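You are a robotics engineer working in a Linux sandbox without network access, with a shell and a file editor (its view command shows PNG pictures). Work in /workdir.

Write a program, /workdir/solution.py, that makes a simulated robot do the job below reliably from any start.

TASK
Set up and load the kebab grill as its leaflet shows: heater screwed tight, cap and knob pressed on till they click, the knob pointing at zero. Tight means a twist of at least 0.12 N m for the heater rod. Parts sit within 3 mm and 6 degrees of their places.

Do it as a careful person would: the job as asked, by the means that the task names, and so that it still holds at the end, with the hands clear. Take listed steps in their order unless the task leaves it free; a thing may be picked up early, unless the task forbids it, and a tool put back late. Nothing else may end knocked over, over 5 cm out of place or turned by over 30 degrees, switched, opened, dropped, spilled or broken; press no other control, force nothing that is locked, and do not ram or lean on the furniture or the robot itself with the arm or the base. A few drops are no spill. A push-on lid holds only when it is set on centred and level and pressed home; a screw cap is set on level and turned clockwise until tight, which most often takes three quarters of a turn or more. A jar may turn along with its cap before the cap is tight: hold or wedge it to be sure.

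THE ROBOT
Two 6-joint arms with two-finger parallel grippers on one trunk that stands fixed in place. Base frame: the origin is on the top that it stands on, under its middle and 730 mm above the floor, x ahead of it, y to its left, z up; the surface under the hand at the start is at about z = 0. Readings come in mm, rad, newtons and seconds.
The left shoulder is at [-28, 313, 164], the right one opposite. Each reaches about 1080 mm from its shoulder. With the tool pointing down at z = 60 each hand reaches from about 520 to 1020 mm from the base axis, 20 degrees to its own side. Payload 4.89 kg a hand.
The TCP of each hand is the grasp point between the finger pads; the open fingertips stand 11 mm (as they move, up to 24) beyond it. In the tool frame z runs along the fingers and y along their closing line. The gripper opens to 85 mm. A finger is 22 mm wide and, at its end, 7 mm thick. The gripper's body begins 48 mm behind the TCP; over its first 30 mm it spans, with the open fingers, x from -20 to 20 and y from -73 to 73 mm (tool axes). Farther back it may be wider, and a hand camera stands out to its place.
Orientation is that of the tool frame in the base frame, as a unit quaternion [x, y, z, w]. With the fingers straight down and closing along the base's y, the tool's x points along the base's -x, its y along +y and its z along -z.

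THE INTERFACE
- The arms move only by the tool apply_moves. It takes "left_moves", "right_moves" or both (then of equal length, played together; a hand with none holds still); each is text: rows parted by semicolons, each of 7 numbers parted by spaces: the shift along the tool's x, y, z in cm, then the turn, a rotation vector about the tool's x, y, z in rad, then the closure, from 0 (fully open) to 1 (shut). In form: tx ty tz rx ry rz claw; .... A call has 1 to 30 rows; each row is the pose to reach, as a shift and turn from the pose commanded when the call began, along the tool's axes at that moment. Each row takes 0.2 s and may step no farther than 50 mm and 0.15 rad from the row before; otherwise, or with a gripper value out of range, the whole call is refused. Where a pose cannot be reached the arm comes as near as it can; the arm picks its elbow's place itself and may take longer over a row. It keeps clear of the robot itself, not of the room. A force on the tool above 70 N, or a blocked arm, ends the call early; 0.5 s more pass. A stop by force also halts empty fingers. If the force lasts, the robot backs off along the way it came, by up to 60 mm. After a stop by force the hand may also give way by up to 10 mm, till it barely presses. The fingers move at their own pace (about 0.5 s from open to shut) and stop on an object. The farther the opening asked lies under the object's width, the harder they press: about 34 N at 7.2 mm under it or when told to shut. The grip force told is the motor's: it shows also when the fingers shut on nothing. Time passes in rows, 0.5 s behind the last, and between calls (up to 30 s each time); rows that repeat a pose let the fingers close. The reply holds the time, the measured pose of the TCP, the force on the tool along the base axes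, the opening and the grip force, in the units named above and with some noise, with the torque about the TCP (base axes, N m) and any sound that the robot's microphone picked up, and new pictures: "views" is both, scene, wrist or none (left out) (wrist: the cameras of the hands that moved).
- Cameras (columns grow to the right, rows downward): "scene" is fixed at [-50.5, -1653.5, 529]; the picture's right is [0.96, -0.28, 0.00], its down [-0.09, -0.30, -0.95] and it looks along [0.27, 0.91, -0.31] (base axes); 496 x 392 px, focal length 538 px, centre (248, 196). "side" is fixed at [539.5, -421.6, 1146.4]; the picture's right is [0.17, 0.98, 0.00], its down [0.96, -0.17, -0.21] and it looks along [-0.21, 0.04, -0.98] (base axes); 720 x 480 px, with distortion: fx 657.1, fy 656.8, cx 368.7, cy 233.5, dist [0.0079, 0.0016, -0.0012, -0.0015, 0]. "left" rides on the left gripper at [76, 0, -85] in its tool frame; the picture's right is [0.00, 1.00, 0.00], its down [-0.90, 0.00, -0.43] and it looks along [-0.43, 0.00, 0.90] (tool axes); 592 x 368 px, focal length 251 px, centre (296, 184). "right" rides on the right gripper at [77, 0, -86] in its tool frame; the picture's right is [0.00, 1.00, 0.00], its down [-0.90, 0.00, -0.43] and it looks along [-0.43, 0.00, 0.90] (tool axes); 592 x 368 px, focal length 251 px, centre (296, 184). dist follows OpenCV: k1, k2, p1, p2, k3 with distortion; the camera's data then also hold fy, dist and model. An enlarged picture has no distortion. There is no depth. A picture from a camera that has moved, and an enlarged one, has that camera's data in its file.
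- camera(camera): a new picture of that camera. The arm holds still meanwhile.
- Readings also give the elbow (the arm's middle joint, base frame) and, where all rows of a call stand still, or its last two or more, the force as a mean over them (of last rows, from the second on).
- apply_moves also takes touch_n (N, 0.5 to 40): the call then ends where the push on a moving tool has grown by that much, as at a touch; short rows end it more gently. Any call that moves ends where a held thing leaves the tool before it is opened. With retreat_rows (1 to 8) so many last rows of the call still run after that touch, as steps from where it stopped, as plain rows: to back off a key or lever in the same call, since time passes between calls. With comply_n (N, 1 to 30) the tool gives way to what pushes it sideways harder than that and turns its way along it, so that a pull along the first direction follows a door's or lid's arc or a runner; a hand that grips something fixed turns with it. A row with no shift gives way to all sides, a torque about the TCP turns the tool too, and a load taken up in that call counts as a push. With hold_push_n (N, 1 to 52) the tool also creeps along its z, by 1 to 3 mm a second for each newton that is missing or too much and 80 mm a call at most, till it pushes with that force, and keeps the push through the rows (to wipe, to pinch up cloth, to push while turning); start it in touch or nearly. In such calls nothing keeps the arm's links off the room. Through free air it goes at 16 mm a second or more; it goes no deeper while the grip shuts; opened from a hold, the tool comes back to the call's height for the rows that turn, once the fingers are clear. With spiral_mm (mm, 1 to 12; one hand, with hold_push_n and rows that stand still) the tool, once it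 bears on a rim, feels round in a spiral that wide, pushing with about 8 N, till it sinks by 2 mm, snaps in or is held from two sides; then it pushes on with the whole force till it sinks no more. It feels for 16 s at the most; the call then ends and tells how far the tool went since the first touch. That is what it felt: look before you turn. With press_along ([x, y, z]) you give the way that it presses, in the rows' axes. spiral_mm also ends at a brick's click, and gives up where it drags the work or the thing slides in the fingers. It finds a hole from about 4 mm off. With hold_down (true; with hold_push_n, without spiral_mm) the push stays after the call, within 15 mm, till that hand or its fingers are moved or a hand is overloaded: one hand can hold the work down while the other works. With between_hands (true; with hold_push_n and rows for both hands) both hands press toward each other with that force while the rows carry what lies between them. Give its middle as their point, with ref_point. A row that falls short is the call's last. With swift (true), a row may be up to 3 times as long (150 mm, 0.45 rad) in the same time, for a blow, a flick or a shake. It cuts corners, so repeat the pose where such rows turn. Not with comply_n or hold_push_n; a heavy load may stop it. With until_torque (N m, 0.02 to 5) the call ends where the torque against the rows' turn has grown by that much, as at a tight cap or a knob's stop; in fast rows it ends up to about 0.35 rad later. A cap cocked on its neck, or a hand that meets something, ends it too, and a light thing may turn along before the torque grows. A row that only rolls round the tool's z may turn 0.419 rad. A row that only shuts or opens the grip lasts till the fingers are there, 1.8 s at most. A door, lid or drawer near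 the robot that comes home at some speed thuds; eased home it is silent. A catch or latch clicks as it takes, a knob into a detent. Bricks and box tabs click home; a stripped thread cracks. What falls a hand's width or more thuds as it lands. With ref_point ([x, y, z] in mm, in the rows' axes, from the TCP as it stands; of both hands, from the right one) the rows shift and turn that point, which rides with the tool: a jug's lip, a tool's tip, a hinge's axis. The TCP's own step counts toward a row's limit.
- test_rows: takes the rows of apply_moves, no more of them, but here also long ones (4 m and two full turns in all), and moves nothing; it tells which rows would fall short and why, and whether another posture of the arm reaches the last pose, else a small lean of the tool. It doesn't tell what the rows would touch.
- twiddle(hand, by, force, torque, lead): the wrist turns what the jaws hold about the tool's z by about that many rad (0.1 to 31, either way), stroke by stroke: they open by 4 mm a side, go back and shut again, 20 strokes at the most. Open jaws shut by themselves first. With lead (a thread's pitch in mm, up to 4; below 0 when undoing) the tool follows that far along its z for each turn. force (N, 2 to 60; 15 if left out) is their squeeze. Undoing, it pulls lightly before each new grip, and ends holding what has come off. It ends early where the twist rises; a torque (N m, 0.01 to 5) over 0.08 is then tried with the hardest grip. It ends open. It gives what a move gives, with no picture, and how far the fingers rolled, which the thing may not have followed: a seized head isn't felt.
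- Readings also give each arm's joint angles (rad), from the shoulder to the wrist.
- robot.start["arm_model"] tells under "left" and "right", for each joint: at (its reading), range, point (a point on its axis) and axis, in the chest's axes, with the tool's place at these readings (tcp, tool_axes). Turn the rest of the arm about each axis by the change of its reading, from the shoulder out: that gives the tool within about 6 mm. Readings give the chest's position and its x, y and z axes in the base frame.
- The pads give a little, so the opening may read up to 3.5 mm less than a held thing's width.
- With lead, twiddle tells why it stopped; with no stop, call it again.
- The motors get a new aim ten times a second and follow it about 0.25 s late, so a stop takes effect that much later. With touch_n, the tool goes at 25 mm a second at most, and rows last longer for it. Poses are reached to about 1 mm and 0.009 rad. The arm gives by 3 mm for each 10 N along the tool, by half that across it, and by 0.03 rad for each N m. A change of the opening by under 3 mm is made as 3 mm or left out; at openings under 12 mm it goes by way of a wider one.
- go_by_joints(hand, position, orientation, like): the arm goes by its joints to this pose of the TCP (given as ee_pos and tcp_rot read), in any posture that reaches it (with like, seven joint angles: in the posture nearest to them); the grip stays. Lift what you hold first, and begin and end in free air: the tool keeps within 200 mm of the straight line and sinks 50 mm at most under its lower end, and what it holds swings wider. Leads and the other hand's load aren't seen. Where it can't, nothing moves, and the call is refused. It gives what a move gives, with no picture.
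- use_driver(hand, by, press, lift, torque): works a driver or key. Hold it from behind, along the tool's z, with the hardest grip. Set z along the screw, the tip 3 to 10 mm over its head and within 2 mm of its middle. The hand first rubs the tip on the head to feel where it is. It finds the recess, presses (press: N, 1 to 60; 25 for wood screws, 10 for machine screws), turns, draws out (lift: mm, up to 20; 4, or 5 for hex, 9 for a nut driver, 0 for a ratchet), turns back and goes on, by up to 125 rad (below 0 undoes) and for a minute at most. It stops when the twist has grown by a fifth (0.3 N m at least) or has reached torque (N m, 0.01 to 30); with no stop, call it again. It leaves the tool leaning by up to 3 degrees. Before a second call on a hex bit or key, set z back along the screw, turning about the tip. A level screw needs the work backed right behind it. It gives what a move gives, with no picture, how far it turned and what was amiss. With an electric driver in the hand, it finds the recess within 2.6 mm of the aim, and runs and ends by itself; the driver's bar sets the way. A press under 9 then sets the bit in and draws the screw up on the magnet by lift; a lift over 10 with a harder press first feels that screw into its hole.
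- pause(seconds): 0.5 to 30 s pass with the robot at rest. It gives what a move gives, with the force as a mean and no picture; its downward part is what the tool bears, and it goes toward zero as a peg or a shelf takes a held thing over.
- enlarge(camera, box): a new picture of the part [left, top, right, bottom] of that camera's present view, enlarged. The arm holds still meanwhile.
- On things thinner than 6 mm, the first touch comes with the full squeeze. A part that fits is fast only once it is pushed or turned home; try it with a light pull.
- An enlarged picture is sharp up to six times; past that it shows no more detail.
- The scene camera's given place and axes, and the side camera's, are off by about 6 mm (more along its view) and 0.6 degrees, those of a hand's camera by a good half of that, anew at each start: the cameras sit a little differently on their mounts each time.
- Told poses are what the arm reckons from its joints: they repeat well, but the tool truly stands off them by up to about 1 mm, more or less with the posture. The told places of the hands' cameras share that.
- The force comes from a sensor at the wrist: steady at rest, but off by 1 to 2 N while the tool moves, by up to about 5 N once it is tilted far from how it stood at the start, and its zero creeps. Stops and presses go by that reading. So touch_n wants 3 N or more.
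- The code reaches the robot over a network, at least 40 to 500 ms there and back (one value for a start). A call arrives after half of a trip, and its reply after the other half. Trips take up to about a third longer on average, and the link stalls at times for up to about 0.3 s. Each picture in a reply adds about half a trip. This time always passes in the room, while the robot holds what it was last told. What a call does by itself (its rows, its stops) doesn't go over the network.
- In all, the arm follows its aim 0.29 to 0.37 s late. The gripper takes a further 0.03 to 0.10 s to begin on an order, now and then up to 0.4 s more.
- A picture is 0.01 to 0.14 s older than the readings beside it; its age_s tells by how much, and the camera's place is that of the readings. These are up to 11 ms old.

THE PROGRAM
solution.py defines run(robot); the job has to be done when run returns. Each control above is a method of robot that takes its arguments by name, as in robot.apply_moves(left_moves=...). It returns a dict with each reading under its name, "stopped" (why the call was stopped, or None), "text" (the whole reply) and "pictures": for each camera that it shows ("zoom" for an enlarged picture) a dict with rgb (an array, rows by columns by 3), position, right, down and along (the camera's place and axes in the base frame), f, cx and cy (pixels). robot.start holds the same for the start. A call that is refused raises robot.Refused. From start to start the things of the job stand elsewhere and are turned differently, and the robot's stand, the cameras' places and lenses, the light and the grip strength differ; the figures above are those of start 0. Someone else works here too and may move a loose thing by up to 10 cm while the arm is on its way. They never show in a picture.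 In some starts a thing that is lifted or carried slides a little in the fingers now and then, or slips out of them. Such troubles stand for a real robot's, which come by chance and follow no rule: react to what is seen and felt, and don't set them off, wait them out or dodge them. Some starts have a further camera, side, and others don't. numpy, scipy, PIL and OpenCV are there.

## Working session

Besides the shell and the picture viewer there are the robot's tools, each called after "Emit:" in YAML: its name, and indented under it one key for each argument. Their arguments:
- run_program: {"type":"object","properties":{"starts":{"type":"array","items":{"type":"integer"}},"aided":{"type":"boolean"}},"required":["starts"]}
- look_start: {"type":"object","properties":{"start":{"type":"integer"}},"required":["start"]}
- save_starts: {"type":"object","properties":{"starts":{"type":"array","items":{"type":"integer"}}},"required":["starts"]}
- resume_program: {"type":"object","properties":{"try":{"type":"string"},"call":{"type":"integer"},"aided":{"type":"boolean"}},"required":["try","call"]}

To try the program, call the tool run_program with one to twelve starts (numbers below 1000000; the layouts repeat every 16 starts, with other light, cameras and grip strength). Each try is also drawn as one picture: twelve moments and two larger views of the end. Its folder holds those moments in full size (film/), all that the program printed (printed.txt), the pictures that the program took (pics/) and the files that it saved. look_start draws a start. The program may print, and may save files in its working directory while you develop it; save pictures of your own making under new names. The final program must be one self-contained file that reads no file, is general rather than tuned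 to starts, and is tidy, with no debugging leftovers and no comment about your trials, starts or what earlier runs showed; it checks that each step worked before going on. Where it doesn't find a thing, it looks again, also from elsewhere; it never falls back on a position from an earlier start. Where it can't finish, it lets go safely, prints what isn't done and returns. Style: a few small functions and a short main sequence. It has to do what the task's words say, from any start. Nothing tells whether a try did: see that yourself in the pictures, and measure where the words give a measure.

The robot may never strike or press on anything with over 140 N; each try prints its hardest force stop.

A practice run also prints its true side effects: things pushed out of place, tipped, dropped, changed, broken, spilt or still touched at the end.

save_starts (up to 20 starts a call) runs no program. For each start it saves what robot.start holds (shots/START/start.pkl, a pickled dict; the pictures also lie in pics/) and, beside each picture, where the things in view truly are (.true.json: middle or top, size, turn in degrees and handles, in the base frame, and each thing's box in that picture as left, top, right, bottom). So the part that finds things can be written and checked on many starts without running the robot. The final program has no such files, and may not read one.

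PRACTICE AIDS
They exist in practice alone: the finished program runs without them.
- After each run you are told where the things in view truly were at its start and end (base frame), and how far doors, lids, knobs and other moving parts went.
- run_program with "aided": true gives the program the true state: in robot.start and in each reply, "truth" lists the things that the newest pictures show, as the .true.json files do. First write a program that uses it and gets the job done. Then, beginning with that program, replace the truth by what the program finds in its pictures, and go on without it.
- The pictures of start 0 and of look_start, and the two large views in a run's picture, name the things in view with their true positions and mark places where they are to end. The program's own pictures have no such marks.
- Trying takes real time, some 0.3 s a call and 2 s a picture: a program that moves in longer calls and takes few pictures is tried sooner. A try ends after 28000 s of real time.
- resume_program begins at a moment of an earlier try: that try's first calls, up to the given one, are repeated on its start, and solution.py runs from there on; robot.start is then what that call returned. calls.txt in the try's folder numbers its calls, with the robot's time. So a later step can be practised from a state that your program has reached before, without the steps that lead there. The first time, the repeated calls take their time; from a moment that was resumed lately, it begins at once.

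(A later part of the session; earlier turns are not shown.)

```bash
cd /workdir; cat src/80_steps.py
```

```text
# ---------------------------------------------------------------- seating and fastening

def expect_depth(arm, tool, most):
    note('depth', at(arm.T) - at(tool))
    check_grip(arm)
    if height_over(arm, tool) > most:
        raise Trouble(f'the {arm.held.kind.name} does not go down')


def seat_heater(world, arm, seat):
    """Sets the heater on its thread; a hand that holds it from above also makes sure that the thread catches."""
    tool = line_up(world, arm, seat, 19)
    lower(arm, tool, -8)
    press(arm, 8)
    if axis_of(arm.T)[2] < -0.995:
        arm.play(np.outer(np.linspace(0.2, 1, 5), np.eye(6)[5]) * min(1.6, 2.8 - abs(arm.q[5])), hold_push_n=6)
        here = arm.T
        arm.glide(shift(5 * Z) @ here, 1, touch_n=6)
        note('pull', height_over(arm, here))
        if height_over(arm, here) > 3:
            raise Trouble("the heater's thread has not caught")
        arm.glide(here)
    check_grip(arm)


def seat_tube(world, arm, seat):
    """Lowers the tube over the heater and then over the socket."""
    lower(arm, line_up(world, arm, seat, 160), -19)
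    tool = line_up(world, arm, seat, 19)
    if lower(arm, tool, 2) > 4:
        press(arm, 10, spiral_mm=4)
    expect_depth(arm, tool, 3)


def seat_on_pin(world, arm, seat):
    """Sets the cap or the knob loosely on its pin."""
    tool = line_up(world, arm, seat, HANDLING[arm.held.kind].mouth + 7)
    if lower(arm, tool, 2) > 4:
        press(arm, 9, spiral_mm=4)
    expect_depth(arm, tool, 4.5)


def seat_cup(world, arm, seat):
    """Lowers a cup over its peg until the fingers are just above the other cups."""
    tool = line_up(world, arm, seat, HANDLING[CUP].mouth + 6)
    if lower(arm, tool, -CUP_DROP, 3) > CUP_DROP + 4:
        press(arm, 8, spiral_mm=4)
    expect_depth(arm, tool, CUP_DROP + 4)


def seat_skewer(world, arm, seat):
    """Lowers a skewer's point into its peg."""
    tool = line_up(world, arm, seat, HANDLING[SKEWER].mouth + 7)
    lower(arm, tool, 12, 3)
    expect_depth(arm, tool, 10)


def screw_tight(world, heater, seat):
    """Turns the heater from above until the twist has risen to more than is asked."""
    heater.T = world.grill.T @ seat @ shift((heater.T[2, 3] - PLATE) * Z)
    leg = grips_of(HANDLING[HEATER].holds[:1]).some([0]).on_the_spot(world, heater.T)
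    reach_for(world, heater, leg)
    for _ in range(4):
        text = world.call('twiddle', hand=leg.arm.side, by=20, force=25, torque=TIGHT, lead=2.4)['text']
        leg.arm.closure = 1 - leg.arm.read('opening') / 85
        if 'rose to the torque' in text:
            let_go(leg.arm, leg.opening, 60)
            return leg.arm
    raise Trouble('the heater does not come tight')


def press_home(world, part, seat):
    """Presses the cap or the knob on with the shut fingertips, harder and harder until it clicks."""
    part.T = world.grill.T @ seat
    leg = presses(part.kind).on_the_spot(world, part.T)
    arm, tool = leg.arm, part.T @ leg.grip
    with arm.trying(tool):
        hover_over(part, leg)
        arm.glide(shift(12 * Z) @ tool, 5, touch_n=6)
        if -9 < lower(arm, tool, 10) < 0:
            for force in (15, 25, 35, 45, 52):
                if not world.clicked:
                    press(arm, force, 8)
        let_go(arm, 0, 60)
        if not world.clicked:
            raise Trouble(f'the {part.kind.name} does not click')
    part.clicked_on = True
    arm.grip(44)


def set_knob(world, knob, seat):
    """Presses the knob on, and turns it until its mark points at zero."""
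    if not knob.clicked_on:
        press_home(world, knob, seat)
    grips = grips_of(HANDLING[KNOB].holds[:1])
    for attempt in range(10):
        goal = world.grill.T @ seat
        angle = mark_angle(goal, world.look(knob.middle, 200, [130], base=0, wish=from_aside(attempt)))
        note('mark', angle and np.degrees(angle))
        if angle is not None and abs(angle) < rad(2):
            return
        if angle is not None:
            knob.T, strokes = goal @ turn(Z, angle), turn(Z, np.linspace(0, -np.clip(angle, -0.5, 0.5), 9)[1:])
            leg = grips.leg(world, grips.rate(world, knob.T), grips.rate(world, knob.T @ strokes[-1]), goal, True)
            reach_for(world, knob, leg)
            leg.arm.close_on(leg.width, 25)
            leg.arm.move(knob.T @ strokes @ inv(knob.T) @ leg.arm.T, until_torque=0.4)
            let_go(leg.arm, leg.opening)
    raise Trouble('the knob does not point at zero')


TIGHT = 0.2
SEATING = {HEATER: seat_heater, TUBE: seat_tube, CAP: seat_on_pin,
           CUP: seat_cup, SKEWER: seat_skewer, KNOB: seat_on_pin}
FASTENING = {HEATER: screw_tight, CAP: press_home, KNOB: set_knob}


def sits(world, part, seat, above=6):
    """Whether a part is where it can only be if it is on its seat."""
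    local = inv(world.grill.T @ seat) @ part.T
    return norm(at(local)[:2]) < 6 and -6 < local[2, 3] < above and local[2, 2] > np.cos(rad(7))


def shows_seated(world, part, seat, views):
    goal = Part(part.kind, world.grill.T @ seat)
    fit = refine(goal, views, 6, 0.06, world.besides(part), (0.1, 0.1, part.kind is not SKEWER, 1, 1, 0), goal.T, 5)
    note('confirm', part.kind.name, fit.score, at(fit.T) - at(goal.T), np.degrees(rotvec(inv(goal.T) @ fit.T)))
    return fit.score > 0.6 * STOCK[part.kind][1] and sits(world, fit, seat)


def finish(world, part, seat, arm=None):
    """Fastens a part that is on its seat; unless it has clicked, looks at it from the arm's place or farther off."""
    if part.kind in FASTENING:
        arm = FASTENING[part.kind](world, part, seat)
    part.T = world.grill.T @ seat
    if not (part.clicked_on or arm and shows_seated(world, part, seat, [arm.photo(part.outline(), 120)])):
        outward = unit(unit(at(part.T) - at(world.grill.T) - PLATE * Z) + Z)
        views = world.look(part.middle, 250, [300], wish=lambda sights: 20 * (1 + axis_of(sights) @ outward))
        if not shows_seated(world, part, seat, views):
            raise Trouble(f'the {part.kind.name} does not sit right')
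    part.placed = True


def install(world, part, leg, seat):
    """Carries a part to its seat, seats it and lets go."""
    arm, hover = leg.arm, hover_height(part.kind)
    pick_up(world, part, leg)
    with arm.trying(leg.goal @ leg.grip):
        arm.travel(joints_for(arm.side, shift(hover * Z) @ leg.goal @ leg.grip))
        for attempt in range(3):
            try:
                SEATING[part.kind](world, arm, seat)
                break
            except Trouble as trouble:
                note('again:', trouble)
                check_grip(arm)
                rise = max(0, hover - height_over(arm, leg.goal @ inv(arm.grasp)))
                if not lift(arm, np.linspace(0, rise * Z, 8)[1:]):
                    break
                if attempt == 2:
                    raise
    let_go(arm, leg.opening, 60)
    finish(world, part, seat, arm)


def set_aside(world, part, seat):
    """Moves a part to a free place; ground that is known only from afar is looked at first."""
    for _ in range(4):
        leg = relay_leg(world, part, seat)
        there = Part(part.kind, leg.goal)
        note('relay', leg.cost, leg.arm.side, axis_of(leg.grip), at(leg.goal), axis_of(leg.goal))
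        if world.scanned(there.outline()).all():
            pick_up(world, part, leg)
            return put_down(leg)
        world.scan_closely(*world.look(there.middle, 250, [380]), there.middle)
    raise Trouble(f'no free place for the {part.kind.name}')


# ---------------------------------------------------------------- working through the leaflet

def peg_leg(world, peg, way):
    """The best grip on one of the grill's pegs that closes along a way, both in the grill's frame."""
    grips, T = grips_of([Hold(15, (PLATE + 6,), (0, 15, -15, 30, -30), (11,))] * 2), world.grill.T
    grips.poses = pointing(Z, peg, np.cross(way, Z)) @ turn(Z, np.repeat(circle(2), 5)) @ grips.poses
    costs = np.where(np.arange(len(SPINS)) > 0, np.inf, grips.rate(world, T))
    return grips.leg(world, costs, costs, T @ shift(way), True)


def drag_grill(world, goal):
    """Takes the bare grill by the peg that has the longest way to go, and drags that one to its place."""
    grill, move = world.grill, inv(world.grill.T) @ goal
    legs = [peg_leg(world, peg, way) for peg, way in zip(PEGS, apply(move, PEGS) - PEGS)]
    leg = min(legs, key=lambda leg: leg.cost - norm(at(leg.goal) - at(grill.T)))
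    reach_for(world, grill, leg)
    leg.arm.close_on(leg.width, 20)
    leg.arm.glide(leg.goal @ leg.grip, 2, touch_n=25)
    let_go(leg.arm, leg.opening)
    check_grill(world, np.linspace(0, rotvec(move)[2], 5))


def make_room(world):
    """Turns and shifts the grill a little, if it stands so that no hand could get at the knob once it is loaded."""
    T = world.grill.T
    note('knob cost', knob_cost(world, T))
    if knob_cost(world, T) < 6.5:
        return
    moves = product([0 * Z, *20 * ring(8)], rad([0, 12, -12, 19, -19, 24, -24]))
    step, angle = min(moves, key=lambda move: stand_cost(world, *move))
    goal = shift(step) @ T @ turn(Z, angle)
    note('stand', step, np.degrees(angle), knob_cost(world, goal), stand_cost(world, step, angle))
    for _ in range(7):
        try:
            if norm(apply(world.grill.T - goal, PEGS), axis=1).max() > 5:
                drag_grill(world, goal)
        except Trouble as trouble:
            note('!!', world.robot.n, trouble)
            empty_hands(world)
            check_grill(world, np.linspace(0, rotvec(inv(world.grill.T) @ goal)[2], 5))
    note('== stand', at(world.grill.T) - at(T), np.degrees(rotvec(inv(T) @ world.grill.T)), knob_cost(world, world.grill.T), world)


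def open_seats(world, kind):
    """The seats of a kind that are still empty, those far from the shoulders and the waiting parts first."""
    taken = [at(part.T) for part in world.all(kind) if part.placed]
    seats = [s for s in HANDLING[kind].seats if all(norm(at(world.grill.T @ s) - place) > 20 for place in taken)]
    shoulders = [arm.base for arm in world.arms]
    waiting = [part.middle for part in world.loose(kind)] or [world.grill.middle]

    def remoteness(seat):
        place = at(world.grill.T @ seat)
        return 3 * norm(place - shoulders, axis=1).min() + norm(place - waiting, axis=1).min()
    return sorted(seats, key=remoteness, reverse=True)


def on_the_grill(world):
    """The loose parts that reach over the grill's plate."""
    room = cylinder(at(world.grill.T) + PLATE * Z, at(world.grill.T) + 250 * Z, 106)[None]
    loose = [part for part in world.parts if not part.placed]
    return [part for part in loose if cylinder_distance(part.spheres()[:, :3], room).min() < 0]


def look_for(world, kind, hints, most):
    """Searches the table for a missing part, in so many places at most, beginning near the hints."""
    places = grid(np.arange(60, 600, 170), world.grill.middle[1] + np.arange(-660, 700, 220), [0])
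    places = sorted([*(np.multiply(hints, (1, 1, 0))), *places], key=lambda p: norm((p - hints)[:, :2], axis=1).min())
    count = len(world.all(kind))
    for middle in places[:most] if count < STOCK[kind][0] else ():
        with suppress(Trouble):
            views = world.look(middle, 380, [600], wish=from_aside(world.searches))
            world.take_stock([kind], views, middle[:2] + [[-190], [190]])
        note('look_for', kind.name, middle, [(at(p.T).round(), axis_of(p.T).round(2), p.score) for p in world.all(kind)[count:]])
        if len(world.all(kind)) > count:
            return
    world.searches += 1


def find_tube(world, views):
    """Checks the likeliest sightings of the tube from close by, as much else looks like clear glass from afar."""
    box = usual_box(world, TUBE)
    for sighting in detect(TUBE, views, box, world.parts, 5, world.credit):
        with suppress(Trouble):
            tube = fit_closely(world, sighting, close_views(world, sighting)[0])
            note('inspect tube?', at(sighting.T), sighting.score, at(tube.T), tube.score)
            if tube.score > 1.4 * STOCK[TUBE][1]:
                world.parts.append(tube)
                return world.map_room()
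    look_for(world, TUBE, [np.r_[np.mean(box, 0), 0]], 12)


def next_part(world, kind):
    """The loose part to be moved next: one that is in the way, else one of the kind that lies free and cannot wait."""
    while world.lost:
        part = world.lost.pop()
        look_for(world, part.kind, [part.middle], 5)
    if len(world.loose(kind)) < 4:
        middle = np.r_[np.mean(usual_box(world, kind), 0), 0]
        feet = [arm.base + 110 * unit(middle - arm.base) for arm in world.arms]
        look_for(world, kind, [middle] + feet, 7 if world.loose(kind) else 30)
    choice = on_the_grill(world) or world.loose(kind)
    if not choice:
        raise Trouble(f'a {kind.name} was not found')
    urgent = [part for part in choice if not can_wait(world, part)]

    def rank(part):
        delay = min(burden(world, part), 3) or -2 * (part in urgent)
        return part.tries + delay, min(norm(part.middle - other.middle) for other in urgent or [world.grill])
    return min(choice, key=rank)


def advance(world, kind):
    """Does the next thing towards filling a seat of a kind."""
    part = next_part(world, kind)
    seats = open_seats(world, part.kind)
    if part.clicked_on:
        return finish(world, part, seats[0])
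    part.tries += 1
    if part.tries > 2:
        middle = part.middle if part.tries % 2 else world.grill.middle
        with suppress(Trouble):
            world.see_through(*world.look(middle, 520, [760], wish=from_aside(part.tries)), middle)
    for _ in range(3):
        inspect(world, part)
        for seat in seats if part.kind is kind else ():
            if sits(world, part, seat, 15 if kind is HEATER else 6) and (kind not in FASTENING or part.tries % 2 == 0):
                return finish(world, part, seat)
        seat = next((s for s in seats if seat_costs(world, part.kind, s)[1].min() < np.inf), seats[0])
        grips, end = seat_costs(world, part.kind, seat)
        if part.kind is kind and end.min() == np.inf and not on_the_grill(world):
            raise Trouble(f"the {kind.name}'s seat is out of reach")
        leg = grips.leg(world, grips.rate(world, part.T), end, world.grill.T @ seat, kind is KNOB)
        note('leg', leg.cost, leg.arm.side, axis_of(leg.grip), leg.opening)
        if part.kind is kind and leg.cost < np.inf:
            return install(world, part, leg, seat)
        set_aside(world, part, seat)
        if part.kind is not kind or on_the_grill(world):
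            break


def empty_hands(world):
    """Puts down what is still held, strikes off what has slipped out, and takes the hands up."""
    for arm in world.arms:
        if arm.held and in_hand(arm):
            put_down(way_down(world, arm))
        elif arm.held:
            world.lose(let_go(arm, max(arm.read('opening'), arm.width) + 8))
        elif at(arm.T)[2] < 250:
            back_off(arm)


def fill(world, kind):
    """Fills all seats of a kind; after a trouble it tidies up and goes on, unless many moves have filled none."""
    idle, trouble = 0, None
    while open_seats(world, kind):
        left = len(open_seats(world, kind))
        try:
            if trouble:
                empty_hands(world)
                check_grill(world)
            trouble = None
            advance(world, kind)
        except Trouble as error:
            trouble = error
            note('!!', world.robot.n, trouble)
        idle = idle + 1 if len(open_seats(world, kind)) == left else 0
        note('==', kind.name, len(open_seats(world, kind)), world)
        if idle > PATIENCE:
            raise trouble or Trouble(f'no {kind.name} gets to its seat')


def stand_clear(world):
    """Lets go of whatever is held, at the worst by lowering it until it touches, and takes both arms out of the way."""
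    with suppress(Trouble):
        empty_hands(world)
    for arm in world.arms:
        with suppress(Trouble):
            if arm.held:
                lower(arm, arm.T, at(arm.T)[2])
                let_go(arm, arm.width + 10)
            arm.rest()


def get_ready(world):
    """Surveys the table, a second time if the first ends in trouble, and makes sure of the tube."""
    try:
        views = survey(world)
    except Trouble:
        views = survey(world)
    find_tube(world, views)


def run(robot):
    world = World(robot)
    try:
        get_ready(world)
        note('== stock', [len(world.all(kind)) for kind in STOCK], world)
        make_room(world)
        for kind in HANDLING:
            fill(world, kind)
    except Trouble as trouble:
        print(f'Stopped: {trouble}.')
    stand_clear(world)
    missing = {kind.name: STOCK[kind][0] - len(world.all(kind)) + len(world.loose(kind)) for kind in HANDLING}
    missing = ', '.join(f'{count} x {name}' for name, count in missing.items() if count)
    print(f'Not in place: {missing}.' if missing else 'The grill is set up and loaded.')
```

```bash
cd /workdir; cat src/35_detect.py src/40_arm.py src/55_survey.py
```

```text
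# How many there are of each kind, and the least score that counts as seeing one, in the order of their claims.
STOCK = {CAP: (1, 0.36), HEATER: (1, 0.3), KNOB: (1, 0.38), CUP: (8, 0.27), TUBE: (1, 0.2), SKEWER: (8, 0.15)}


def lying(kind, count):
    return shift(kind.radius * Z) @ turn(Z, circle(count)) @ turn(Y, np.pi / 2) @ inv(kind.middle)


def attitudes_of(kind):
    """The ways in which a kind may rest, in groups from the most likely on."""
    standing, over = [np.eye(4)], [shift(kind.length * Z) @ DOWN]
    if kind is SKEWER:
        pitch, yaw = grid([0, 0.35], circle(24)).T
        return [turn(Z, yaw) @ turn(Y, np.pi / 2 - pitch) @ shift(-112 * Z)]
    return {HEATER: [standing, lying(kind, 32)], TUBE: [standing, lying(kind, 36)[:18]],
            KNOB: [standing, lying(kind, 16)[:8], over], CAP: [standing, over], CUP: [standing, over]}[kind]


def spots_for(kind, views, box):
    """Where to search in a box (two corners), and how far apart; a skewer is searched for by its green ring."""
    step = 5 if kind is TUBE else 3
    spots = grid(*(np.arange(*ends, step) for ends in np.transpose(box)), [15, 35, 55] if kind is SKEWER else [5])
    if kind is not SKEWER:
        return spots, step
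    green = sum(sample(layer(view, 0, 0.6), view.project(spots))[:, 0] > 0.27 for view in views)
    return spots[green >= 2], step


def overlap(part, others):
    pairs = [pair for other in others for pair in ((part, other), (other, part))]
    return any(cylinder_distance(a.middle[None], b.solids())[0] < 4 for a, b in pairs)


def examine(part, views, known):
    """A rough find, fitted closely; a cap counts for nothing where a cup, which looks much like it, fits better."""
    views = views_of(part.middle, views)
    fit = refine(part, views, 9, 0.25 if part.kind in (SKEWER, CUP) else 0.08, known)
    if part.kind is CAP and refine(Part(CUP, fit.T), views, 9, 0.08, known).score > 1.15 * fit.score:
        fit.score = 0
    return fit


def detect(kind, views, box, known, wanted, credit):
    """Up to `wanted` parts of a kind that the views show within a box, besides the known things."""
    for view in views:
        view.hide([part for part in known if kind in (TUBE, KNOB) and part.kind is not GRILL])
    spots, step = spots_for(kind, views, box)
    found, fits = [], []
    for attitudes in attitudes_of(kind) if len(spots) else ():
        if sum(part.score > 1.25 * STOCK[kind][1] for part in found) < wanted:
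            rough = [part for part in search(kind, attitudes, spots, views, 100, step) if not overlap(part, known)]
            for part in sorted(rough, key=lambda p: -p.score * credit(p))[:3 * wanted + 5]:
                fits.append(examine(part, views, known))
                fits[-1].score *= credit(fits[-1])
            found = []
            for part in sorted(fits, key=lambda p: -p.score):
                if part.score > STOCK[kind][1] and not overlap(part, known + found):
                    found.append(part)
    for view in views:
        view.hide(())
    return found[:wanted]


def mark_angle(T, views):
    """The direction of the red mark on a knob at T, about its z; None if no mark shows."""
    plan = grid(*[np.arange(-10.4, 10.5, 0.2)] * 2)
    plan = plan[norm(plan, axis=1) < 10.5]
    face = apply(T, np.c_[plan, np.full(len(plan), KNOB.length + 1)])
    ways = []
    for view in (view for view in views if unit(at(view.T) - face[0]) @ axis_of(T) > 0.3):
        logs = np.log(sample(view.rgb, view.project(face)) + 8.0)
        red = logs[:, 0] - logs[:, 1] - np.median(logs[:, 0] - logs[:, 1])
        mark = plan[red > max(0.3, np.percentile(red, 98) / 2)]
        if 300 < len(mark) < 1300:
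            way = np.linalg.eigh(np.cov(mark.T))[1][:, 1]
            ways.append(way * np.sign(way @ mark.mean(0)))
    return np.arctan2(*np.sum(ways, 0)[::-1]) if ways else None


# ---------------------------------------------------------------- the room and the arms

class Relief:
    """Heights over a grid of cells, and the distance from them."""

    def __init__(self, heights, corner, cell, reach):
        self.heights, self.corner, self.cell = heights, np.r_[corner, 0], cell
        levels = np.arange(0, heights.max() + reach + cell, cell)
        flat = np.stack([cv2.distanceTransform(np.uint8(heights < z), cv2.DIST_L2, 5) for z in levels])
        flat = np.minimum(flat, reach / cell + 1) ** 2
        squared = flat.copy()
        for k in range(1, int(reach / cell) + 1):
            np.minimum(squared[k:], flat[:-k] + k * k, out=squared[k:])
        self.field = np.moveaxis((np.sqrt(squared) - 0.5) * cell, 0, -1)
        self.reach = reach

    def distance(self, points):
        cells = np.moveaxis((points - self.corner) / self.cell, -1, 0)
        distance = ndimage.map_coordinates(self.field, cells, order=1, cval=self.reach)
        return np.where(distance < self.reach - self.cell, distance, 1e3)

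    def height(self, points):
        cells = np.moveaxis((points - self.corner)[..., :2] / self.cell, -1, 0)
        return ndimage.map_coordinates(self.heights, cells, order=0, cval=1e3)


class Arm:
    """One arm: its state, its camera, and its moves; `grasp` is the held part's pose in the tool's frame."""

    def __init__(self, world, side):
        self.world, self.side = world, side
        self.mount = np.eye(4)
        self.held, self.grasp, self.width = None, np.eye(4), 0
        self.closure, self.strength, self.failed = 0.0, 50, []
        self.base = SHOULDER * MIRROR[side]

    def read(self, name):
        return np.array(self.world.readings[f'{self.side}_{name}'])

    @property
    def T(self):
        return pose(Rotation.from_quat(self.read('tcp_rot')).as_matrix(), self.read('ee_pos'))

    @property
    def q(self):
        return np.delete(self.read('joint angles'), 2)

    @property
    def other(self):
        return next(arm for arm in self.world.arms if arm is not self)

    @contextmanager
    def trying(self, tool):
        """Keeps a tool pose in mind as one to be avoided, if what is done there ends in trouble."""
        self.failed.append(tool)
        yield
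        self.failed.pop()

    def spheres(self):
        centres, radii, _ = link_spheres(skeleton(self.side, self.q)[0])
        hand = hand_spheres(self.read('opening'))
        foot = [(*self.base[:2], z, 74) for z in (0, 50, 100, 164)]
        return np.vstack([foot, np.c_[centres, radii + 4], np.c_[apply(self.T, hand[:, :3]), hand[:, 3]]])

    def cylinders(self, q):
        links, tool = skeleton(self.side, q)
        links.append((at(tool) - 110 * axis_of(tool), at(tool) - 10 * axis_of(tool), 100))
        links[2:] = [(a, b, r + 35) for a, b, r in links[2:]]
        return np.array([cylinder(a - 0.6 * r * unit(b - a), b + 0.6 * r * unit(b - a), r) for a, b, r in links])

    def yaw_towards(self, point):
        x, y, _ = (point - self.base) * MIRROR[self.side]
        return np.arctan2(y, x)

    def yaw_range(self, yaw, solids):
        """How far the shoulder can turn either way from a yaw before it meets one of the solids."""
        q = np.outer(np.arange(-2.9, 2.9, 0.05), np.eye(6)[0])
        centres, radii, numbers = link_spheres(skeleton(self.side, q)[0])
        blocked = q[(cylinder_distance(centres, solids) - radii)[:, numbers == 1].min(1) < 5, 0]
        return blocked[blocked < yaw].max(initial=-3), blocked[blocked >= yaw].min(initial=3)

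    def resting(self):
        """Joint angles that keep the arm up, with its shoulder turned off the table as far as there is room."""
        yaws = 1.5, 1.1, 0.7, 0.3, -0.1, -0.9, -1.3, -2.2
        options = np.array([[yaw, -0.4, 0.9, 0.5, np.pi / 2, yaw] for yaw in yaws])
        low, high = self.yaw_range(self.q[0], self.world.solids())
        room = self.clearance(options, self.world.obstacles(self, np.zeros((0, 7))), 85)
        return options[np.argmax(np.minimum(room, 10) + 1e4 * ((low < options[:, 0]) & (options[:, 0] < high)))]

    def rest(self):
        if np.abs(self.q - self.resting()).max() > 0.1:
            self.travel(self.resting())

    def gaps(self, q, distance, opening=None):
        """How far the spheres of arm, hand and load keep from the robot and from `distance`, and their radii.

        With an opening given, the hand counts as empty."""
        hand = hand_spheres(self.read('opening') if opening is None else opening)
        load = Part(self.held.kind, self.grasp).spheres() if self.held and opening is None else np.zeros((0, 4))
        load[:, 3] += 0.08 * norm(load[:, :3], axis=1)
        links, tool = skeleton(self.side, q)
        centres, radii, numbers = link_spheres(links)
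        centres = np.concatenate([centres, apply(tool, hand[:, :3]), apply(tool, load[:, :3])], 1)
        radii, numbers = np.r_[radii, hand[:, 3], load[:, 3]], np.r_[numbers, [8] * len(hand), [9] * len(load)]
        gaps, own = distance(centres), numbers < 9
        gaps = np.minimum(gaps, np.where(own & (numbers >= 4), cylinder_distance(centres, FEET), np.inf))
        for k, first, keep_out in ((0, 4, 8), (1, 5, 20), (2, 5, 20), (4, 7, 0)):
            a, b, r = links[k]
            from_link = segment_distance(centres, a, b) - r - keep_out * own
            gaps = np.minimum(gaps, np.where(numbers >= first, from_link, np.inf))
        head = (at(tool) - TOOL * axis_of(tool) - self.base) * MIRROR[self.side]
        gaps[:, 3] = np.minimum(gaps[:, 3], head[:, 0] * np.cos(q[:, 0]) + head[:, 1] * np.sin(q[:, 0]) + 20)
        return gaps - radii - np.clip(radii / 6 - 1, 0, 5), radii

    def clearance(self, q, distance, opening=None):
        q = np.reshape(q, (-1, 6))
        return np.where(np.isfinite(q).all(1), self.gaps(np.nan_to_num(q), distance, opening)[0].min(1), -1e3)

    def move(self, targets, **options):
        """Plays tool poses as rows; the grip stays as self.closure says."""
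        steps = inv(self.T) @ np.asarray(targets)
        return self.play(np.c_[at(steps) / 10, rotvec(steps)], **options)

    def play(self, rows, **options):
        text = ';'.join(' '.join(f'{v:.4f}' for v in (*row, self.closure)) for row in rows)
        return self.world.call('apply_moves', **{f'{self.side}_moves': text}, **options)

    def follow(self, path, speed=32):
        """Goes along a path of joint angles, easing in and out."""
        for start, end in zip(path, path[1:]):
            tools = skeleton(self.side, np.linspace(start, end, 40))[1]
            steps = inv(tools[:-1]) @ tools[1:]
            pace = max(norm(at(steps), axis=1).max() / speed, norm(rotvec(steps), axis=1).max() / 0.12)
            count = int(39 * max(pace, np.abs(end - start).max() / 39 / 0.14)) + 3
            weights = np.minimum(np.minimum(np.arange(count) + 1, np.arange(count, 0, -1)) / 2.5, 1)
            tools = skeleton(self.side, start + (end - start) * (np.cumsum(weights) / weights.sum())[:, None])[1]
            for rows in np.array_split(tools, (count + 29) // 30):
                reply = self.move(rows)
                if reply['stopped'] or norm(at(self.T) - at(rows[-1])) > 12:
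                    raise Trouble(f"the {self.side} arm was held up: {reply['stopped']}")

    def route(self, goal, distance, margin):
        """A path of joint angles to the goal that keeps clear: straight, over the top, or by two random trees."""
        start = self.q
        ends = [np.minimum(gaps, max(gaps.min(), 2)) - 1 for gaps in self.gaps(np.array([start, goal]), distance)[0]]

        def free(a, b):
            if np.isnan(b).any():
                return False
            q = np.linspace(a, b, int(np.abs(b - a) @ (700, 700, 600, 400, 400, 200) / 15) + 2)
            near = [gaps + 50 * np.abs(q - end).max(1, keepdims=True) for gaps, end in zip(ends, (start, goal))]
            least = np.minimum(margin, np.minimum(*near))
            return all((self.gaps(q[k::4], distance)[0] >= least[k::4]).all() for k in range(min(4, len(q))))

        trees = [[(start,)], [(goal,)]]
        for tree, rise in product(trees, (50, 110, 180)):
            q = joints_for(self.side, shift(rise * Z) @ skeleton(self.side, tree[0][0])[1])
            tree += [tree[-1] + (q,)] if free(tree[-1][-1], q) else []
        pairs = sorted(product(*trees), key=lambda pair: len(pair[0]) + len(pair[1]))
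        path = next((a + b[::-1] for a, b in pairs if free(a[-1], b[-1])), None)
        for k in range(1200):
            if path:
                break
            grown, other = trees[k % 2], trees[1 - k % 2]
            aim = np.clip(start + (goal - start) * rng.random() + rng.normal(size=6) * (0.4 + k / 600), *LIMITS.T)
            branch = min(grown, key=lambda b: norm(b[-1] - aim))
            q = branch[-1] + (aim - branch[-1]) * min(1, rng.uniform(0.15, 0.8) / norm(aim - branch[-1]))
            if free(branch[-1], q):
                grown.append(branch + (q,))
                meeting = min(other, key=lambda b: norm(b[-1] - q))
                if free(q, meeting[-1]):
                    path = (grown[-1] + meeting[::-1])[::-1 if k % 2 else 1]
        if not path:
            return None
        short = [0]
        while short[-1] < len(path) - 1:
            i = short[-1]
            short.append(next(j for j in range(len(path) - 1, i, -1) if j == i + 1 or free(path[i], path[j])))
        return [path[i] for i in short]

    def travel(self, goal):
        distance = self.world.obstacles(self, self.other.cylinders(self.other.q))
        path = np.isfinite(goal).all() and (self.route(goal, distance, 12) or self.route(goal, distance, 3))
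        if not path:
            raise Trouble(f'no free way for the {self.side} arm')
        self.follow(path)

    def glide(self, target, step=20, **options):
        """Moves the tool in a straight line."""
        whole = inv(self.T) @ target
        count = int(max(norm(at(whole)) / step, norm(rotvec(whole)) / 0.08)) + 1
        share = np.linspace(0, 1, min(count, 30) + 1)[1:, None]
        return self.play(share * np.r_[at(whole) / 10, rotvec(whole)], **options)

    def grip(self, opening):
        closure, self.closure = self.closure, float(np.clip(1 - opening / 85, 0, 1))
        if closure != self.closure:
            self.play(np.zeros((1, 6)))

    def close_on(self, width, force):
        """Shuts the grip on a thing in stages, so that the fingers meet it slowly."""
        for opening in (width + 5, width + 1.7):
            if self.read('opening') > opening + 2.5:
                self.grip(opening)
        self.grip(width - 7.2 * force / self.strength)
        self.width = width

    def holding(self):
        """The held part, where it is now."""
        return Part(self.held.kind, self.T @ self.grasp)

    def photo(self, points=None, least=0):
        """A view from the hand's camera: all of it, or enlarged around some points, to a field at least so wide."""
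        self.world.call('pause', seconds=0.5)
        if points is None:
            picture = self.world.call('camera', camera=self.side)['pictures'][self.side]
        else:
            wide = self.world.wide[self.side]
            local = apply(inv(self.T @ CAMERA @ self.mount), np.reshape(points, (-1, 3)))
            size = np.array(wide['rgb'].shape[1::-1])
            pixels = np.clip((wide['cx'], wide['cy']) + wide['f'] * local[:, :2] / np.maximum(local[:, 2:], 1), 0, size)
            share = max(*(np.ptp(pixels, axis=0) / size * 1.15), least * wide['f'] / local[:, 2].mean() / size[0])
            half = size * np.clip(share, 1 / 6, 1) / 2
            centre = np.clip((pixels.min(0) + pixels.max(0)) / 2, half, size - half)
            box = np.r_[centre - half, centre + half].round().astype(int).tolist()
            picture = self.world.call('enlarge', camera=self.side, box=box)['pictures']['zoom']
        return View(picture, self, self.world.robot_spheres())


# ---------------------------------------------------------------- taking stock

def best_grill(views, spots, attitudes, others=(), kind=GRILL):
    rough = [Part(kind, part.T) for view in views for part in search(GRILL, attitudes, spots, [view], 2, 8)]
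    fits = [refine(part, views, 12, 0.08, others, (1, 1, 0, 0, 0, 1), rounds=5) for part in rough]
    return max(fits, key=lambda fit: fit.score)


def find_grill(world):
    """Raises both hands and finds the grill in what they see, from other places if need be."""
    for arm in world.arms:
        arm.glide(shift(100 * Z) @ arm.T, 30)
        arm.grip(0)
        arm.strength = arm.read('gripper_force')
        note('strength', arm.strength)
        arm.grip(85)
    for more in (0, 0.4, -0.4):
        for arm in world.arms:
            arm.travel(np.array([arm.q[0] + more, 0.05, 0.9, 0.95, np.pi / 2, arm.q[0] + more]))
        views = [arm.photo() for arm in world.arms]
        spots = grid(np.arange(200, 560, 8), np.arange(-800, 400, 8), [0])
        world.grill = best_grill(views, spots, [np.eye(4)])
        if world.grill.score > 0.14:
            world.grill.placed = True
            world.parts = [world.grill]
            world.fence_in()
            return
    raise Trouble('the grill was not found')


def check_grill(world, turns=(0,)):
    """Looks whether the grill has been moved, or turned by one of these angles."""
    T = world.grill.T
    views = world.look(at(T) + PLATE * Z, 380, [520], base=0)
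    spots = at(T) + grid(*[np.arange(-112, 113, 8)] * 2, [0])
    fit = best_grill(views, spots, pose(T[:3, :3]) @ turn(Z, turns), world.besides(world.grill), world.grill_kind())
    note('grill', fit.score, at(fit.T) - at(T), np.degrees(rotvec(inv(T) @ fit.T))[2])
    if fit.score > 0.25 and norm(at(fit.T) - at(T)) + 100 * norm(rotvec(inv(T) @ fit.T)) > 3:
        world.move_grill(fit.T)


def calibrate(world, arm):
    """Finds how an arm's camera sits on its mount, from views of the grill from all round."""
    views, middle = [], at(world.grill.T) + PLATE * Z
    for k in range(5):
        wanted = turn(Z, 2.5 * k) @ turn(Y, rad(20)) @ turn(Z, -1.25 * k) @ DOWN
        views += world.look(middle, 230 + 110 * (k % 2), [390], [arm], 0,
                            lambda sights: 12 * norm(rotvec(inv(wanted) @ sights), axis=1))
    arm.mount = mount_error(views, world.grill)
    return views


def usual_box(world, kind):
    """Where a kind is likely to lie: the skewers right of the grill, the other parts left of it."""
    y = world.grill.middle[1]
    return [(0, y - 600), (640, y + 200)] if kind is SKEWER else [(-40, y + 40), (690, y + 620)]


def survey(world):
    """Maps the table, calibrates both cameras and takes stock of all parts but the tube; gives the table's views."""
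    find_grill(world)
    pairs, y = [], world.grill.middle[1]
    for offset in (390, 130, -130, -390):
        arm = world.left if offset > 0 and y < -300 else world.right
        if arm is world.right:
            world.left.rest()
        middle = np.array([330, y + offset, 0])
        views = world.look(middle, 560, [None, 780], [arm], 70,
                           lambda sights: 12 * (1 + sights[:, 2, 2]) + 8 * (1 - abs(sights[:, 0, 0])))
        pairs += [(*views[::2], middle), (*views[1::2], middle)]
    views = [view for pair in pairs for view in pair[:2]]
    world.scan(pairs)
    world.take_stock(list(STOCK)[:-1], views, usual_box(world, CUP))
    close = calibrate(world, world.right) + calibrate(world, world.left)
    for view in views + close:
        view.T = view.told @ getattr(world, view.side).mount
    world.grill.T = refine(world.grill, close, 10, 0.05, free=(1, 1, 0, 0, 0, 1), rounds=6).T
    world.parts = [world.grill]
    world.scan(pairs)
    for kind in (kind for kind in STOCK if kind is not TUBE):
        world.take_stock([kind], views, usual_box(world, kind))
    return views
```

```bash
cd /workdir; cat src/50_world.py; cat dev/data.py dev/go.sh dev/s.sh dev/t.sh dev/m_x.py; ls runs | tail -20
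```

```text
class World:
    """The robot, and all that it knows of the table: the parts, the room's relief, and the finer one of the ground."""
    CORNER, SIZE, UNSEEN, BOARD = np.array([-300, -1500]), np.array([1100, 2600]), 300, 10

    def __init__(self, robot):
        self.robot, self.readings = robot, dict(robot.start)
        self.wide = dict(robot.start['pictures'])
        self.left, self.right = self.arms = [Arm(self, 'left'), Arm(self, 'right')]
        self.grill, self.parts, self.lost, self.mirages = None, [], [], []
        self.searches, self.clicked = 0, False
        self.bounds, self.sill = np.array([[-420, -1300], [720, 560]], float), np.zeros((0, 7))
        self.grounds = np.full((3, *self.SIZE // 4), np.nan, np.float32)
        self.scan([])

    def call(self, name, **arguments):
        try:
            reply = getattr(self.robot, name)(**arguments)
        except self.robot.Refused as refusal:
            raise Trouble(f'{name} was refused: {refusal}')
        self.readings.update(reply)
        self.clicked |= any(sound in reply.get('heard', '') for sound in ('snap', 'click'))
        return reply

    def all(self, kind):
        return [part for part in self.parts if part.kind is kind]

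    def loose(self, kind):
        return [part for part in self.all(kind) if not part.placed]

    def besides(self, part):
        return [other for other in self.parts if other is not part]

    def lose(self, part):
        """Strikes off a part that is no longer where it was thought to be."""
        self.parts.remove(part)
        self.lost.append(part)

    def solids(self):
        standing = [part for part in self.parts if all(part is not arm.held for arm in self.arms)]
        return np.vstack([MAST, self.sill] + [part.solids() for part in standing])

    def robot_spheres(self):
        mast = [(*(c[:3] + (c[3:6] - c[:3]) * t), c[6] + 3) for c in MAST[:3]
                for t in np.linspace(0, 1, int(norm(c[3:6] - c[:3]) / 25))]
        return np.vstack([mast] + [arm.spheres() for arm in self.arms])

    def unknown(self, points, gap):
        """Which points lie on none of the known parts."""
        result = np.ones(len(points), bool)
        for part in self.parts:
            near = np.flatnonzero(norm(points - part.middle, axis=1) < part.kind.length / 2 + 2 * part.kind.radius + 40)
            result[near] &= cylinder_distance(points[near], part.solids()) > gap * (1 + part.kind.clear)
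        return result

    def scan(self, pairs):
        """Maps the table from pairs of high views; a point counts if more pairs bear it out than see through it."""
        scans = [(a, levelled(stereo(a, b, middle, 0.4 * a.depth(middle), a.depth(middle) + 80)))
                 for a, b, middle in pairs]
        self.points = np.vstack([np.zeros((0, 3))] + [off_robot(surface[::3], view) for view, surface in scans])
        self.votes = sum((agreement(self.points, *scan) for scan in scans), np.zeros(len(self.points)))
        self.map_room()

    def map_room(self):
        """Builds the reliefs of all that is not a known part; what no view has reached counts as high."""
        self.points[~self.unknown(self.points, 14), 2] = 0
        cells = self.SIZE // 10
        heights = height_map(self.points[self.votes >= 2], self.CORNER, cells, 10, 0.75, 3)
        places = self.CORNER + 10 * grid(*map(np.arange, cells)).reshape(*cells, 2)
        self.seen = ndimage.binary_fill_holes(ndimage.binary_closing(np.isfinite(heights), iterations=2))
        far = np.min([norm(places - arm.base[:2], axis=-1) for arm in self.arms], 0) > 300
        heights = ndimage.grey_opening(np.nan_to_num(heights), 2)
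        heights[~self.seen & far & (places[..., 0] > 250)] = self.UNSEEN
        lowest, median, highest = np.sort(self.grounds, 0)
        self.ground = np.where(np.isnan(highest), lowest, median)
        close = ndimage.map_coordinates(np.isfinite(self.ground), np.indices(cells) * 2.5, order=0)
        self.room = Relief(np.where(heights > np.where(close, 70, 20), heights, -1), self.CORNER, 10, 100)
        ground = np.minimum(np.nan_to_num(self.ground), 80)
        self.floor = Relief(np.select([ground < 5.5, ground < 17], [-1, self.BOARD], ground), self.CORNER, 4, 24)

    def see_through(self, a, b, middle):
        """Gives the surface that two more views show, and takes votes from the room's points in front of it."""
        surface = stereo(a, b, middle, 0.5 * a.depth(middle), (a.depth(middle) + middle[2]) * 1.2)
        tall = self.points[:, 2] > 15
        self.votes[tall] += 2 * np.minimum(agreement(self.points[tall], a, surface), 0)
        return off_robot(surface[::2], a)

    def scan_closely(self, a, b, middle):
        """Takes the ground's heights around a point from two close views; the last three such scans of a spot count.

        Doubtful points of the room that float high above this ground are struck off."""
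        surface = self.see_through(a, b, middle)
        off_grill = cylinder_distance(surface * (1, 1, 0), self.grill.solids()) > 8
        bare = surface[self.unknown(surface, 6) & off_grill]
        shown, heights = (height_map(points, self.CORNER, self.ground.shape, 4, 0.4, 4) for points in (surface, bare))
        below = ndimage.map_coordinates(shown, (self.points[:, :2] - self.CORNER).T / 4, order=0, cval=np.nan)
        self.votes[(self.votes == 2) & (self.points[:, 2] > below + 150)] = 0
        nearest = ndimage.distance_transform_edt(np.isnan(heights), return_distances=False, return_indices=True)
        around = np.minimum(ndimage.minimum_filter(heights[tuple(nearest)], 7), self.BOARD)
        filled = np.where(np.isnan(heights), around, heights)
        shown = ndimage.binary_fill_holes(ndimage.binary_closing(np.isfinite(shown), iterations=3))
        newest = [ndimage.median_filter(filled, 3), *self.grounds[:2]]
        self.grounds = np.where(ndimage.binary_erosion(shown, iterations=2), np.float32(newest), self.grounds)
        self.map_room()

    def doubt_ground(self, part):
        """Forgets the bumps in the ground right beside a part, as the wood's grain can feign them."""
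        places = grid(*map(np.arange, self.ground.shape), [0]) * 4 + np.r_[self.CORNER, part.middle[2]]
        near = cylinder_distance(places, part.solids()).reshape(self.ground.shape) < 25
        self.grounds[:, near] = 0
        self.map_room()

    def scanned(self, points):
        """Which points lie over ground that has been seen from close by."""
        cells = np.moveaxis((points[..., :2] - self.CORNER) / 4, -1, 0)
        return ndimage.map_coordinates(np.isfinite(self.ground), cells, order=0)

    def obstacles(self, arm, other=None):
        """The distance function of all that an arm has to keep clear of; the other arm rests unless it is given."""
        solids = np.vstack([self.solids(), arm.other.cylinders(arm.other.resting()) if other is None else other])
        low = solids[:, [2, 5]].max(1) + solids[:, 6] < 200

        def distance(points):
            inside = np.minimum(points[..., :2] - self.bounds[0], self.bounds[1] - points[..., :2]).min(-1)
            heights, near = points[..., 2], points[..., 2] < 290
            gaps = np.min([inside, heights, cylinder_distance(points, solids[~low]), self.room.distance(points)], 0)
            low_gaps = cylinder_distance(points[near], solids[low]), self.floor.distance(points[near])
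            gaps[near] = np.min([gaps[near], *low_gaps], 0)
            return gaps
        return distance

    def credit(self, part):
        """How far a sighting is to be trusted: less so among tall things, upside down, or where others proved false."""
        if sum(overlap(part, [mirage]) for mirage in self.mirages if mirage.kind is part.kind) > 1:
            return 0
        crowded = (self.room.height(part.middle + (part.kind.radius + 25) * ring(24)) > 60).mean() > 0.35
        return 0.5 if crowded else 0.8 if part.T[2, 2] < -0.8 else 1

    def take_stock(self, kinds, views, box):
        for kind in kinds:
            missing = STOCK[kind][0] - len(self.all(kind))
            self.parts += detect(kind, views, box, self.parts, missing, self.credit) if missing else []
            self.map_room()

    def stations(self, arm, middle, distance, base, wish):
        """Pairs of joint angles from which an arm's camera sees a point, with their costs."""
        angles = grid(rad([0, 18, 36]), circle(8), circle(12))
        angles = angles[(angles[:, 0] > 0) | (angles[:, 1] == 0)]
        sights = turn(Z, angles[:, 1]) @ turn(Y, angles[:, 0]) @ turn(Z, angles[:, 2] - angles[:, 1]) @ DOWN
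        tools = [shift(middle) @ sights @ shift([s * base / 2, 0, -distance]) @ turn(X, -rad(11)) @ inv(CAMERA)
                 for s in (-1, 1)]
        q = joints_for(arm.side, np.stack(tools, 1))
        cost = wish(sights) + 0.5 * np.abs(q[:, 0] - arm.q) @ (1, 1, 1, 0.5, 0.5, 0.3)
        low, high = arm.yaw_range(arm.q[0], self.solids())
        usable = (np.abs(q[:, 0] - q[:, 1]).max(1) < 0.7) & (low < q[:, 0, 0]) & (q[:, 0, 0] < high)
        return [(cost[k], arm, q[k]) for k in np.flatnonzero(usable)]

    def look(self, middle, distance, widths, arms=None, base=60, wish=lambda sights: 12 * (1 + sights[:, 2, 2])):
        """Views of a point from a hand's camera, from one place or from two that lie `base` apart."""
        arms = arms or self.arms
        clear = {arm: self.obstacles(arm) for arm in arms}
        options = [(cost + more / 30, arm, q) for arm in arms for more in (0, 70, 160)
                   for cost, arm, q in self.stations(arm, middle, distance + more, base, wish)]
        for _, arm, q in sorted(options, key=lambda option: option[0]):
            if self.in_sight(arm, q, middle) and arm.clearance(q, clear[arm], 85).min() > 12:
                break
        else:
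            raise Trouble('no place to look from')
        if len(self.parts) > 1:
            arm.other.rest()
        arm.travel(q[0])
        arm.grip(85)
        views = [arm.photo(middle, width) if width else arm.photo() for width in widths]
        if base:
            arm.follow([arm.q, q[1]])
            views += [arm.photo(middle, width) if width else arm.photo() for width in widths]
        return views

    def in_sight(self, arm, q, middle):
        """Whether neither the robot nor a tall part stands between a point and an arm's camera at these joints."""
        links, tools = skeleton(arm.side, q)
        line = middle + (at(tools @ CAMERA)[:, None] - middle) * np.linspace(0.2, 0.9, 12)[:, None]
        tall = [part.solids() for part in self.parts
                if part.upright and part.kind.length > 100 and norm((part.middle - middle)[:2]) > 20]
        solids = np.vstack([MAST, arm.other.cylinders(arm.other.resting())] + tall)
        gaps = [cylinder_distance(line, solids)] + [segment_distance(line, a, b) - r for a, b, r in links[:6]]
        return np.min(gaps) > 12

    def fence_in(self):
        """Bounds the arms' room by the walls and the window sill, which show too poorly to be mapped."""
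        x, y, _ = at(self.grill.T)
        self.bounds[1] = x + 345, max(y + 900, 540)
        self.sill = cylinder((x + 355, y - 1500, 255), (x + 355, y + 1500, 255), 60)[None]

    def grill_kind(self):
        """What the grill looks like by now."""
        return READY_GRILL if sum(cup.placed for cup in self.all(CUP)) == len(PEGS) else GRILL

    def move_grill(self, T):
        """Notes the grill's new pose, for it and for what sits on it."""
        change = T @ inv(self.grill.T)
        for part in self.parts:
            part.T = change @ part.T if part.placed else part.T


def off_robot(points, view):
    """The points that do not lie on the robot as it stood for a view."""
    for *centre, radius in view.robot[view.robot[:, 2] - view.robot[:, 3] < World.UNSEEN]:
        points = points[norm(points - centre, axis=1) > radius + 15]
    return points[points[:, 2] > -15]
import sys,glob,pickle,json,time; sys.path.insert(0,'/workdir/dev')
from lib import *
from PIL import Image
np.set_printoptions(precision=2,suppress=True,linewidth=160)
def mk(d):
    v=View.__new__(View); v.__dict__.update(d); v.cache={}; return v
def survey_views(s):
    f=sorted(glob.glob(f'/workdir/runs/01[01]_start{s}/views.pkl'))[-1]
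    d=pickle.load(open(f,'rb'))
    return {k:([mk(x) for x in v] if k=='first' else (v[0],[mk(x) for x in v[1]])) for k,v in d.items()}
def truth(s):
    th={}
    for f in glob.glob(f'/workdir/shots/{s}/pics/*.true.json'):
        for t in json.load(open(f))['things']: th[(t['name'],tuple(t['centre']))]=t
    return list(th.values())
def tile(ims,cols):
    H=max(i.shape[0] for i in ims); W=max(i.shape[1] for i in ims); rows=-(-len(ims)//cols)
    m=np.zeros((rows*H,cols*W,3),np.uint8)
    for k,im in enumerate(ims): m[k//cols*H:k//cols*H+im.shape[0],k%cols*W:k%cols*W+im.shape[1]]=im
    return m
def show(im,name='m'): Image.fromarray(im).save(f'/workdir/tmp/{name}.png')
def overlay(view,parts,scale=1,color=(0,255,255),paints=False,dens=2):
    im=cv2.resize(view.rgb,None,fx=scale,fy=scale,interpolation=cv2.INTER_CUBIC)
    for p in parts:
        m=p.kind.marks(apply(inv(p.T),at(view.T)[None])[0],dens)
        uv=((view.project(apply(p.T,m[:,:3]))+0.5)*scale).astype(int)
        for (u,v),c in zip(uv,m[:,7]):
            if 0<=u<im.shape[1] and 0<=v<im.shape[0] and (c<0 or paints): im[v,u]=color if c<0 else (255,255,0)
    return im
def tiltof(T): return round(float(np.degrees(np.arccos(np.clip(T[2,2],-1,1)))))
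def f(x,n=0): return np.round(np.asarray(x,float),n).astype(int if n==0 else float).tolist()
def load(run):
    d=pickle.load(open(f'/workdir/runs/{run}/views.pkl','rb'))
    return {k:([mk(x) for x in v] if isinstance(v,list) else v) for k,v in d.items()}
def _hide(self,parts):
    if not hasattr(self,'robot'):
        self.base=self.hidden.copy(); self.robot=np.zeros((0,4))
    _h(self,parts)
    if hasattr(self,'base'): self.hidden|=self.base
_h=View.hide; View.hide=_hide
exec(open('/workdir/dev/ck.py').read())
def world(run,first=True):
    fs=sorted(glob.glob(f'/workdir/runs/{run}/ck_*.pkl'),key=lambda s:int(s.split('_')[-1][:-4]))
    w=restore(fs[0] if first is True else fs[-1] if first is False else f'/workdir/runs/{run}/ck_{first}.pkl')
    return w,[mk(x) for x in w.extra or []]
def pic(run,n,w,side,opening=85):
    fn=glob.glob(f'/workdir/runs/{run}/pics/{n:03d}_*.png')[0]; j=json.load(open(fn[:-4]+'.json'))
    j['rgb']=np.array(Image.open(fn).convert('RGB')); arm=getattr(w,side)
    v=View(j,arm,np.zeros((0,4))); v.tool=v.told@inv(CAMERA); h=hand_spheres(opening)
    v.robot=np.c_[apply(v.tool,h[:,:3]),h[:,3]]; v.hide(()); return v
import re
def picfile(run,n):
    calls=[int(m[1]) for l in open(f'/workdir/runs/{run}/log.txt') if (m:=re.match(r'#(\d+) (enlarge|camera)',l))]
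    fs=sorted(glob.glob(f'/workdir/runs/{run}/pics/*.png'),key=lambda s:int(s.split('/')[-1].split('_')[0]))
    fs=fs[len(fs)-len(calls):]
    return next(x for c,x in zip(calls,fs) if c>=n)
def img(run,n): return np.array(Image.open(picfile(run,n)).convert('RGB'))
def pic(run,n,w,side,opening=85):
    fn=picfile(run,n); j=json.load(open(fn[:-4]+'.json'))
    j['rgb']=img(run,n); arm=getattr(w,side)
    v=View(j,arm,np.zeros((0,4))); v.tool=v.told@inv(CAMERA); h=hand_spheres(opening)
    v.robot=np.c_[apply(v.tool,h[:,:3]),h[:,3]]; v.hide(()); return v
def before(run,n):
    ns=sorted(int(s.split('_')[-1][:-4]) for s in glob.glob(f'/workdir/runs/{run}/ck_*.pkl'))
    return world(run,max(k for k in ns if k<n))[0]
def qat(run,n):
    l=next(l for l in open(f'/workdir/runs/{run}/log.txt') if l.startswith(f'#{n} ')); return np.array(eval(re.search(r' q=(\[[^]]*\])',l)[1]))
#!/bin/bash
# go.sh [run call]: dev build, optionally resuming from a checkpoint
cd /workdir; if [ -n "$1" ]; then echo "RESUME='/workdir/runs/$1/ck_$2.pkl'"; else echo "RESUME=None"; fi > tmp/resume.py
dev/build.sh dev/log.py dev/ck.py tmp/resume.py ${MAIN:-dev/m_try.py}; echo "def note(*a): pass" >> dev/lib.py; (cd tmp; python3 -c "import sys; sys.path.insert(0,'..'); import solution")
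#!/bin/bash
# s.sh run-prefix: troubles of each try
for r in /workdir/runs/$1*; do echo "$(basename $r): $(grep -E '^== stock' $r/log.txt | cut -c10-27) relays $(grep -c '^relay' $r/log.txt) last $(grep '^==' $r/log.txt | tail -1)"; grep -E '^(!!|again|Traceback)|heard: thud' $r/log.txt | sed -E 's/^(#[0-9]+).*heard: thud.*/\1 THUD/; s/the (left|right) arm was held up: stopped in row [0-9]+ \([a-z ]*\): /\1 HELD /; s/; the commanded.*//; s/^!! //; s/the //g' | cut -c1-70 | uniq -c | sed -E 's/^ +1 //; s/^ +([0-9]+) /\1x /' | tr '\n' ';' | cut -c1-${W:-700}; echo; done
#!/bin/bash
# t.sh run from [to]: terse trace
awk -v a=$2 -v b=${3:-99999} '/^#/{n=substr($1,2)+0} n>=a&&n<=b&&/^(!!|==|relay|leg|inspect|look_for|again|mark|grill)/' /workdir/runs/$1/log.txt | sed -E 's/, /,/g; s/np.float64//g; s/array//g; s/([0-9]{2,})\.[0-9]+/\1/g; s/(\.[0-9])[0-9]+/\1/g; s/-0\.0/0/g; s/\.0\b//g; s/inspect /i /; s/skewer/sk/; s/ moved.*//; s/leg inf.*/INF/' | tr '\n' ';' | cut -c1-${W:-1500}; echo

import time,os,traceback
_run,_note,_survey,_T0=run,note,survey,time.time()
def note(*a):
    if a and isinstance(a[-1],World):
        w=a[-1]; dump(w,f'ck_{w.robot.n}.pkl',getattr(w,'_views',None)); w._views=None; a=a[:-1]+(w.robot.n,round(time.time()-_T0))
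    _note(*a)
def survey(w):
    if RESUME:
        w.__dict__.update(restore(RESUME,w.robot).__dict__)
        for a in w.arms: a.world=w
    else:
        views=_survey(w)
        for v in views: v.cache={}
        w._views=[v.__dict__ for v in views]
        return views
_find_tube=find_tube
def find_tube(w,views):
    if not RESUME: _find_tube(w,views)
def run(robot):
    r=Logged(robot)
    if RESUME: r.start={**r.start,'pictures':{}}
    try: _run(r)
    except Exception: note(traceback.format_exc()); print(traceback.format_exc()[-300:])
    print(r.n,sum(l.startswith('!!') for l in open('log.txt')))
PATIENCE=7
_fill=fill
def fill(w,kind):
    if kind not in (CUP,SKEWER): _fill(w,kind)
045_start53
045_start56
046_start33
046_start36
046_start38
046_start43
046_start53
046_start58
047_start102
047_start104
047_start107
047_start109
047_start110
047_start111
048_start112
048_start114
048_start115
048_start117
048_start119
048_start124
```

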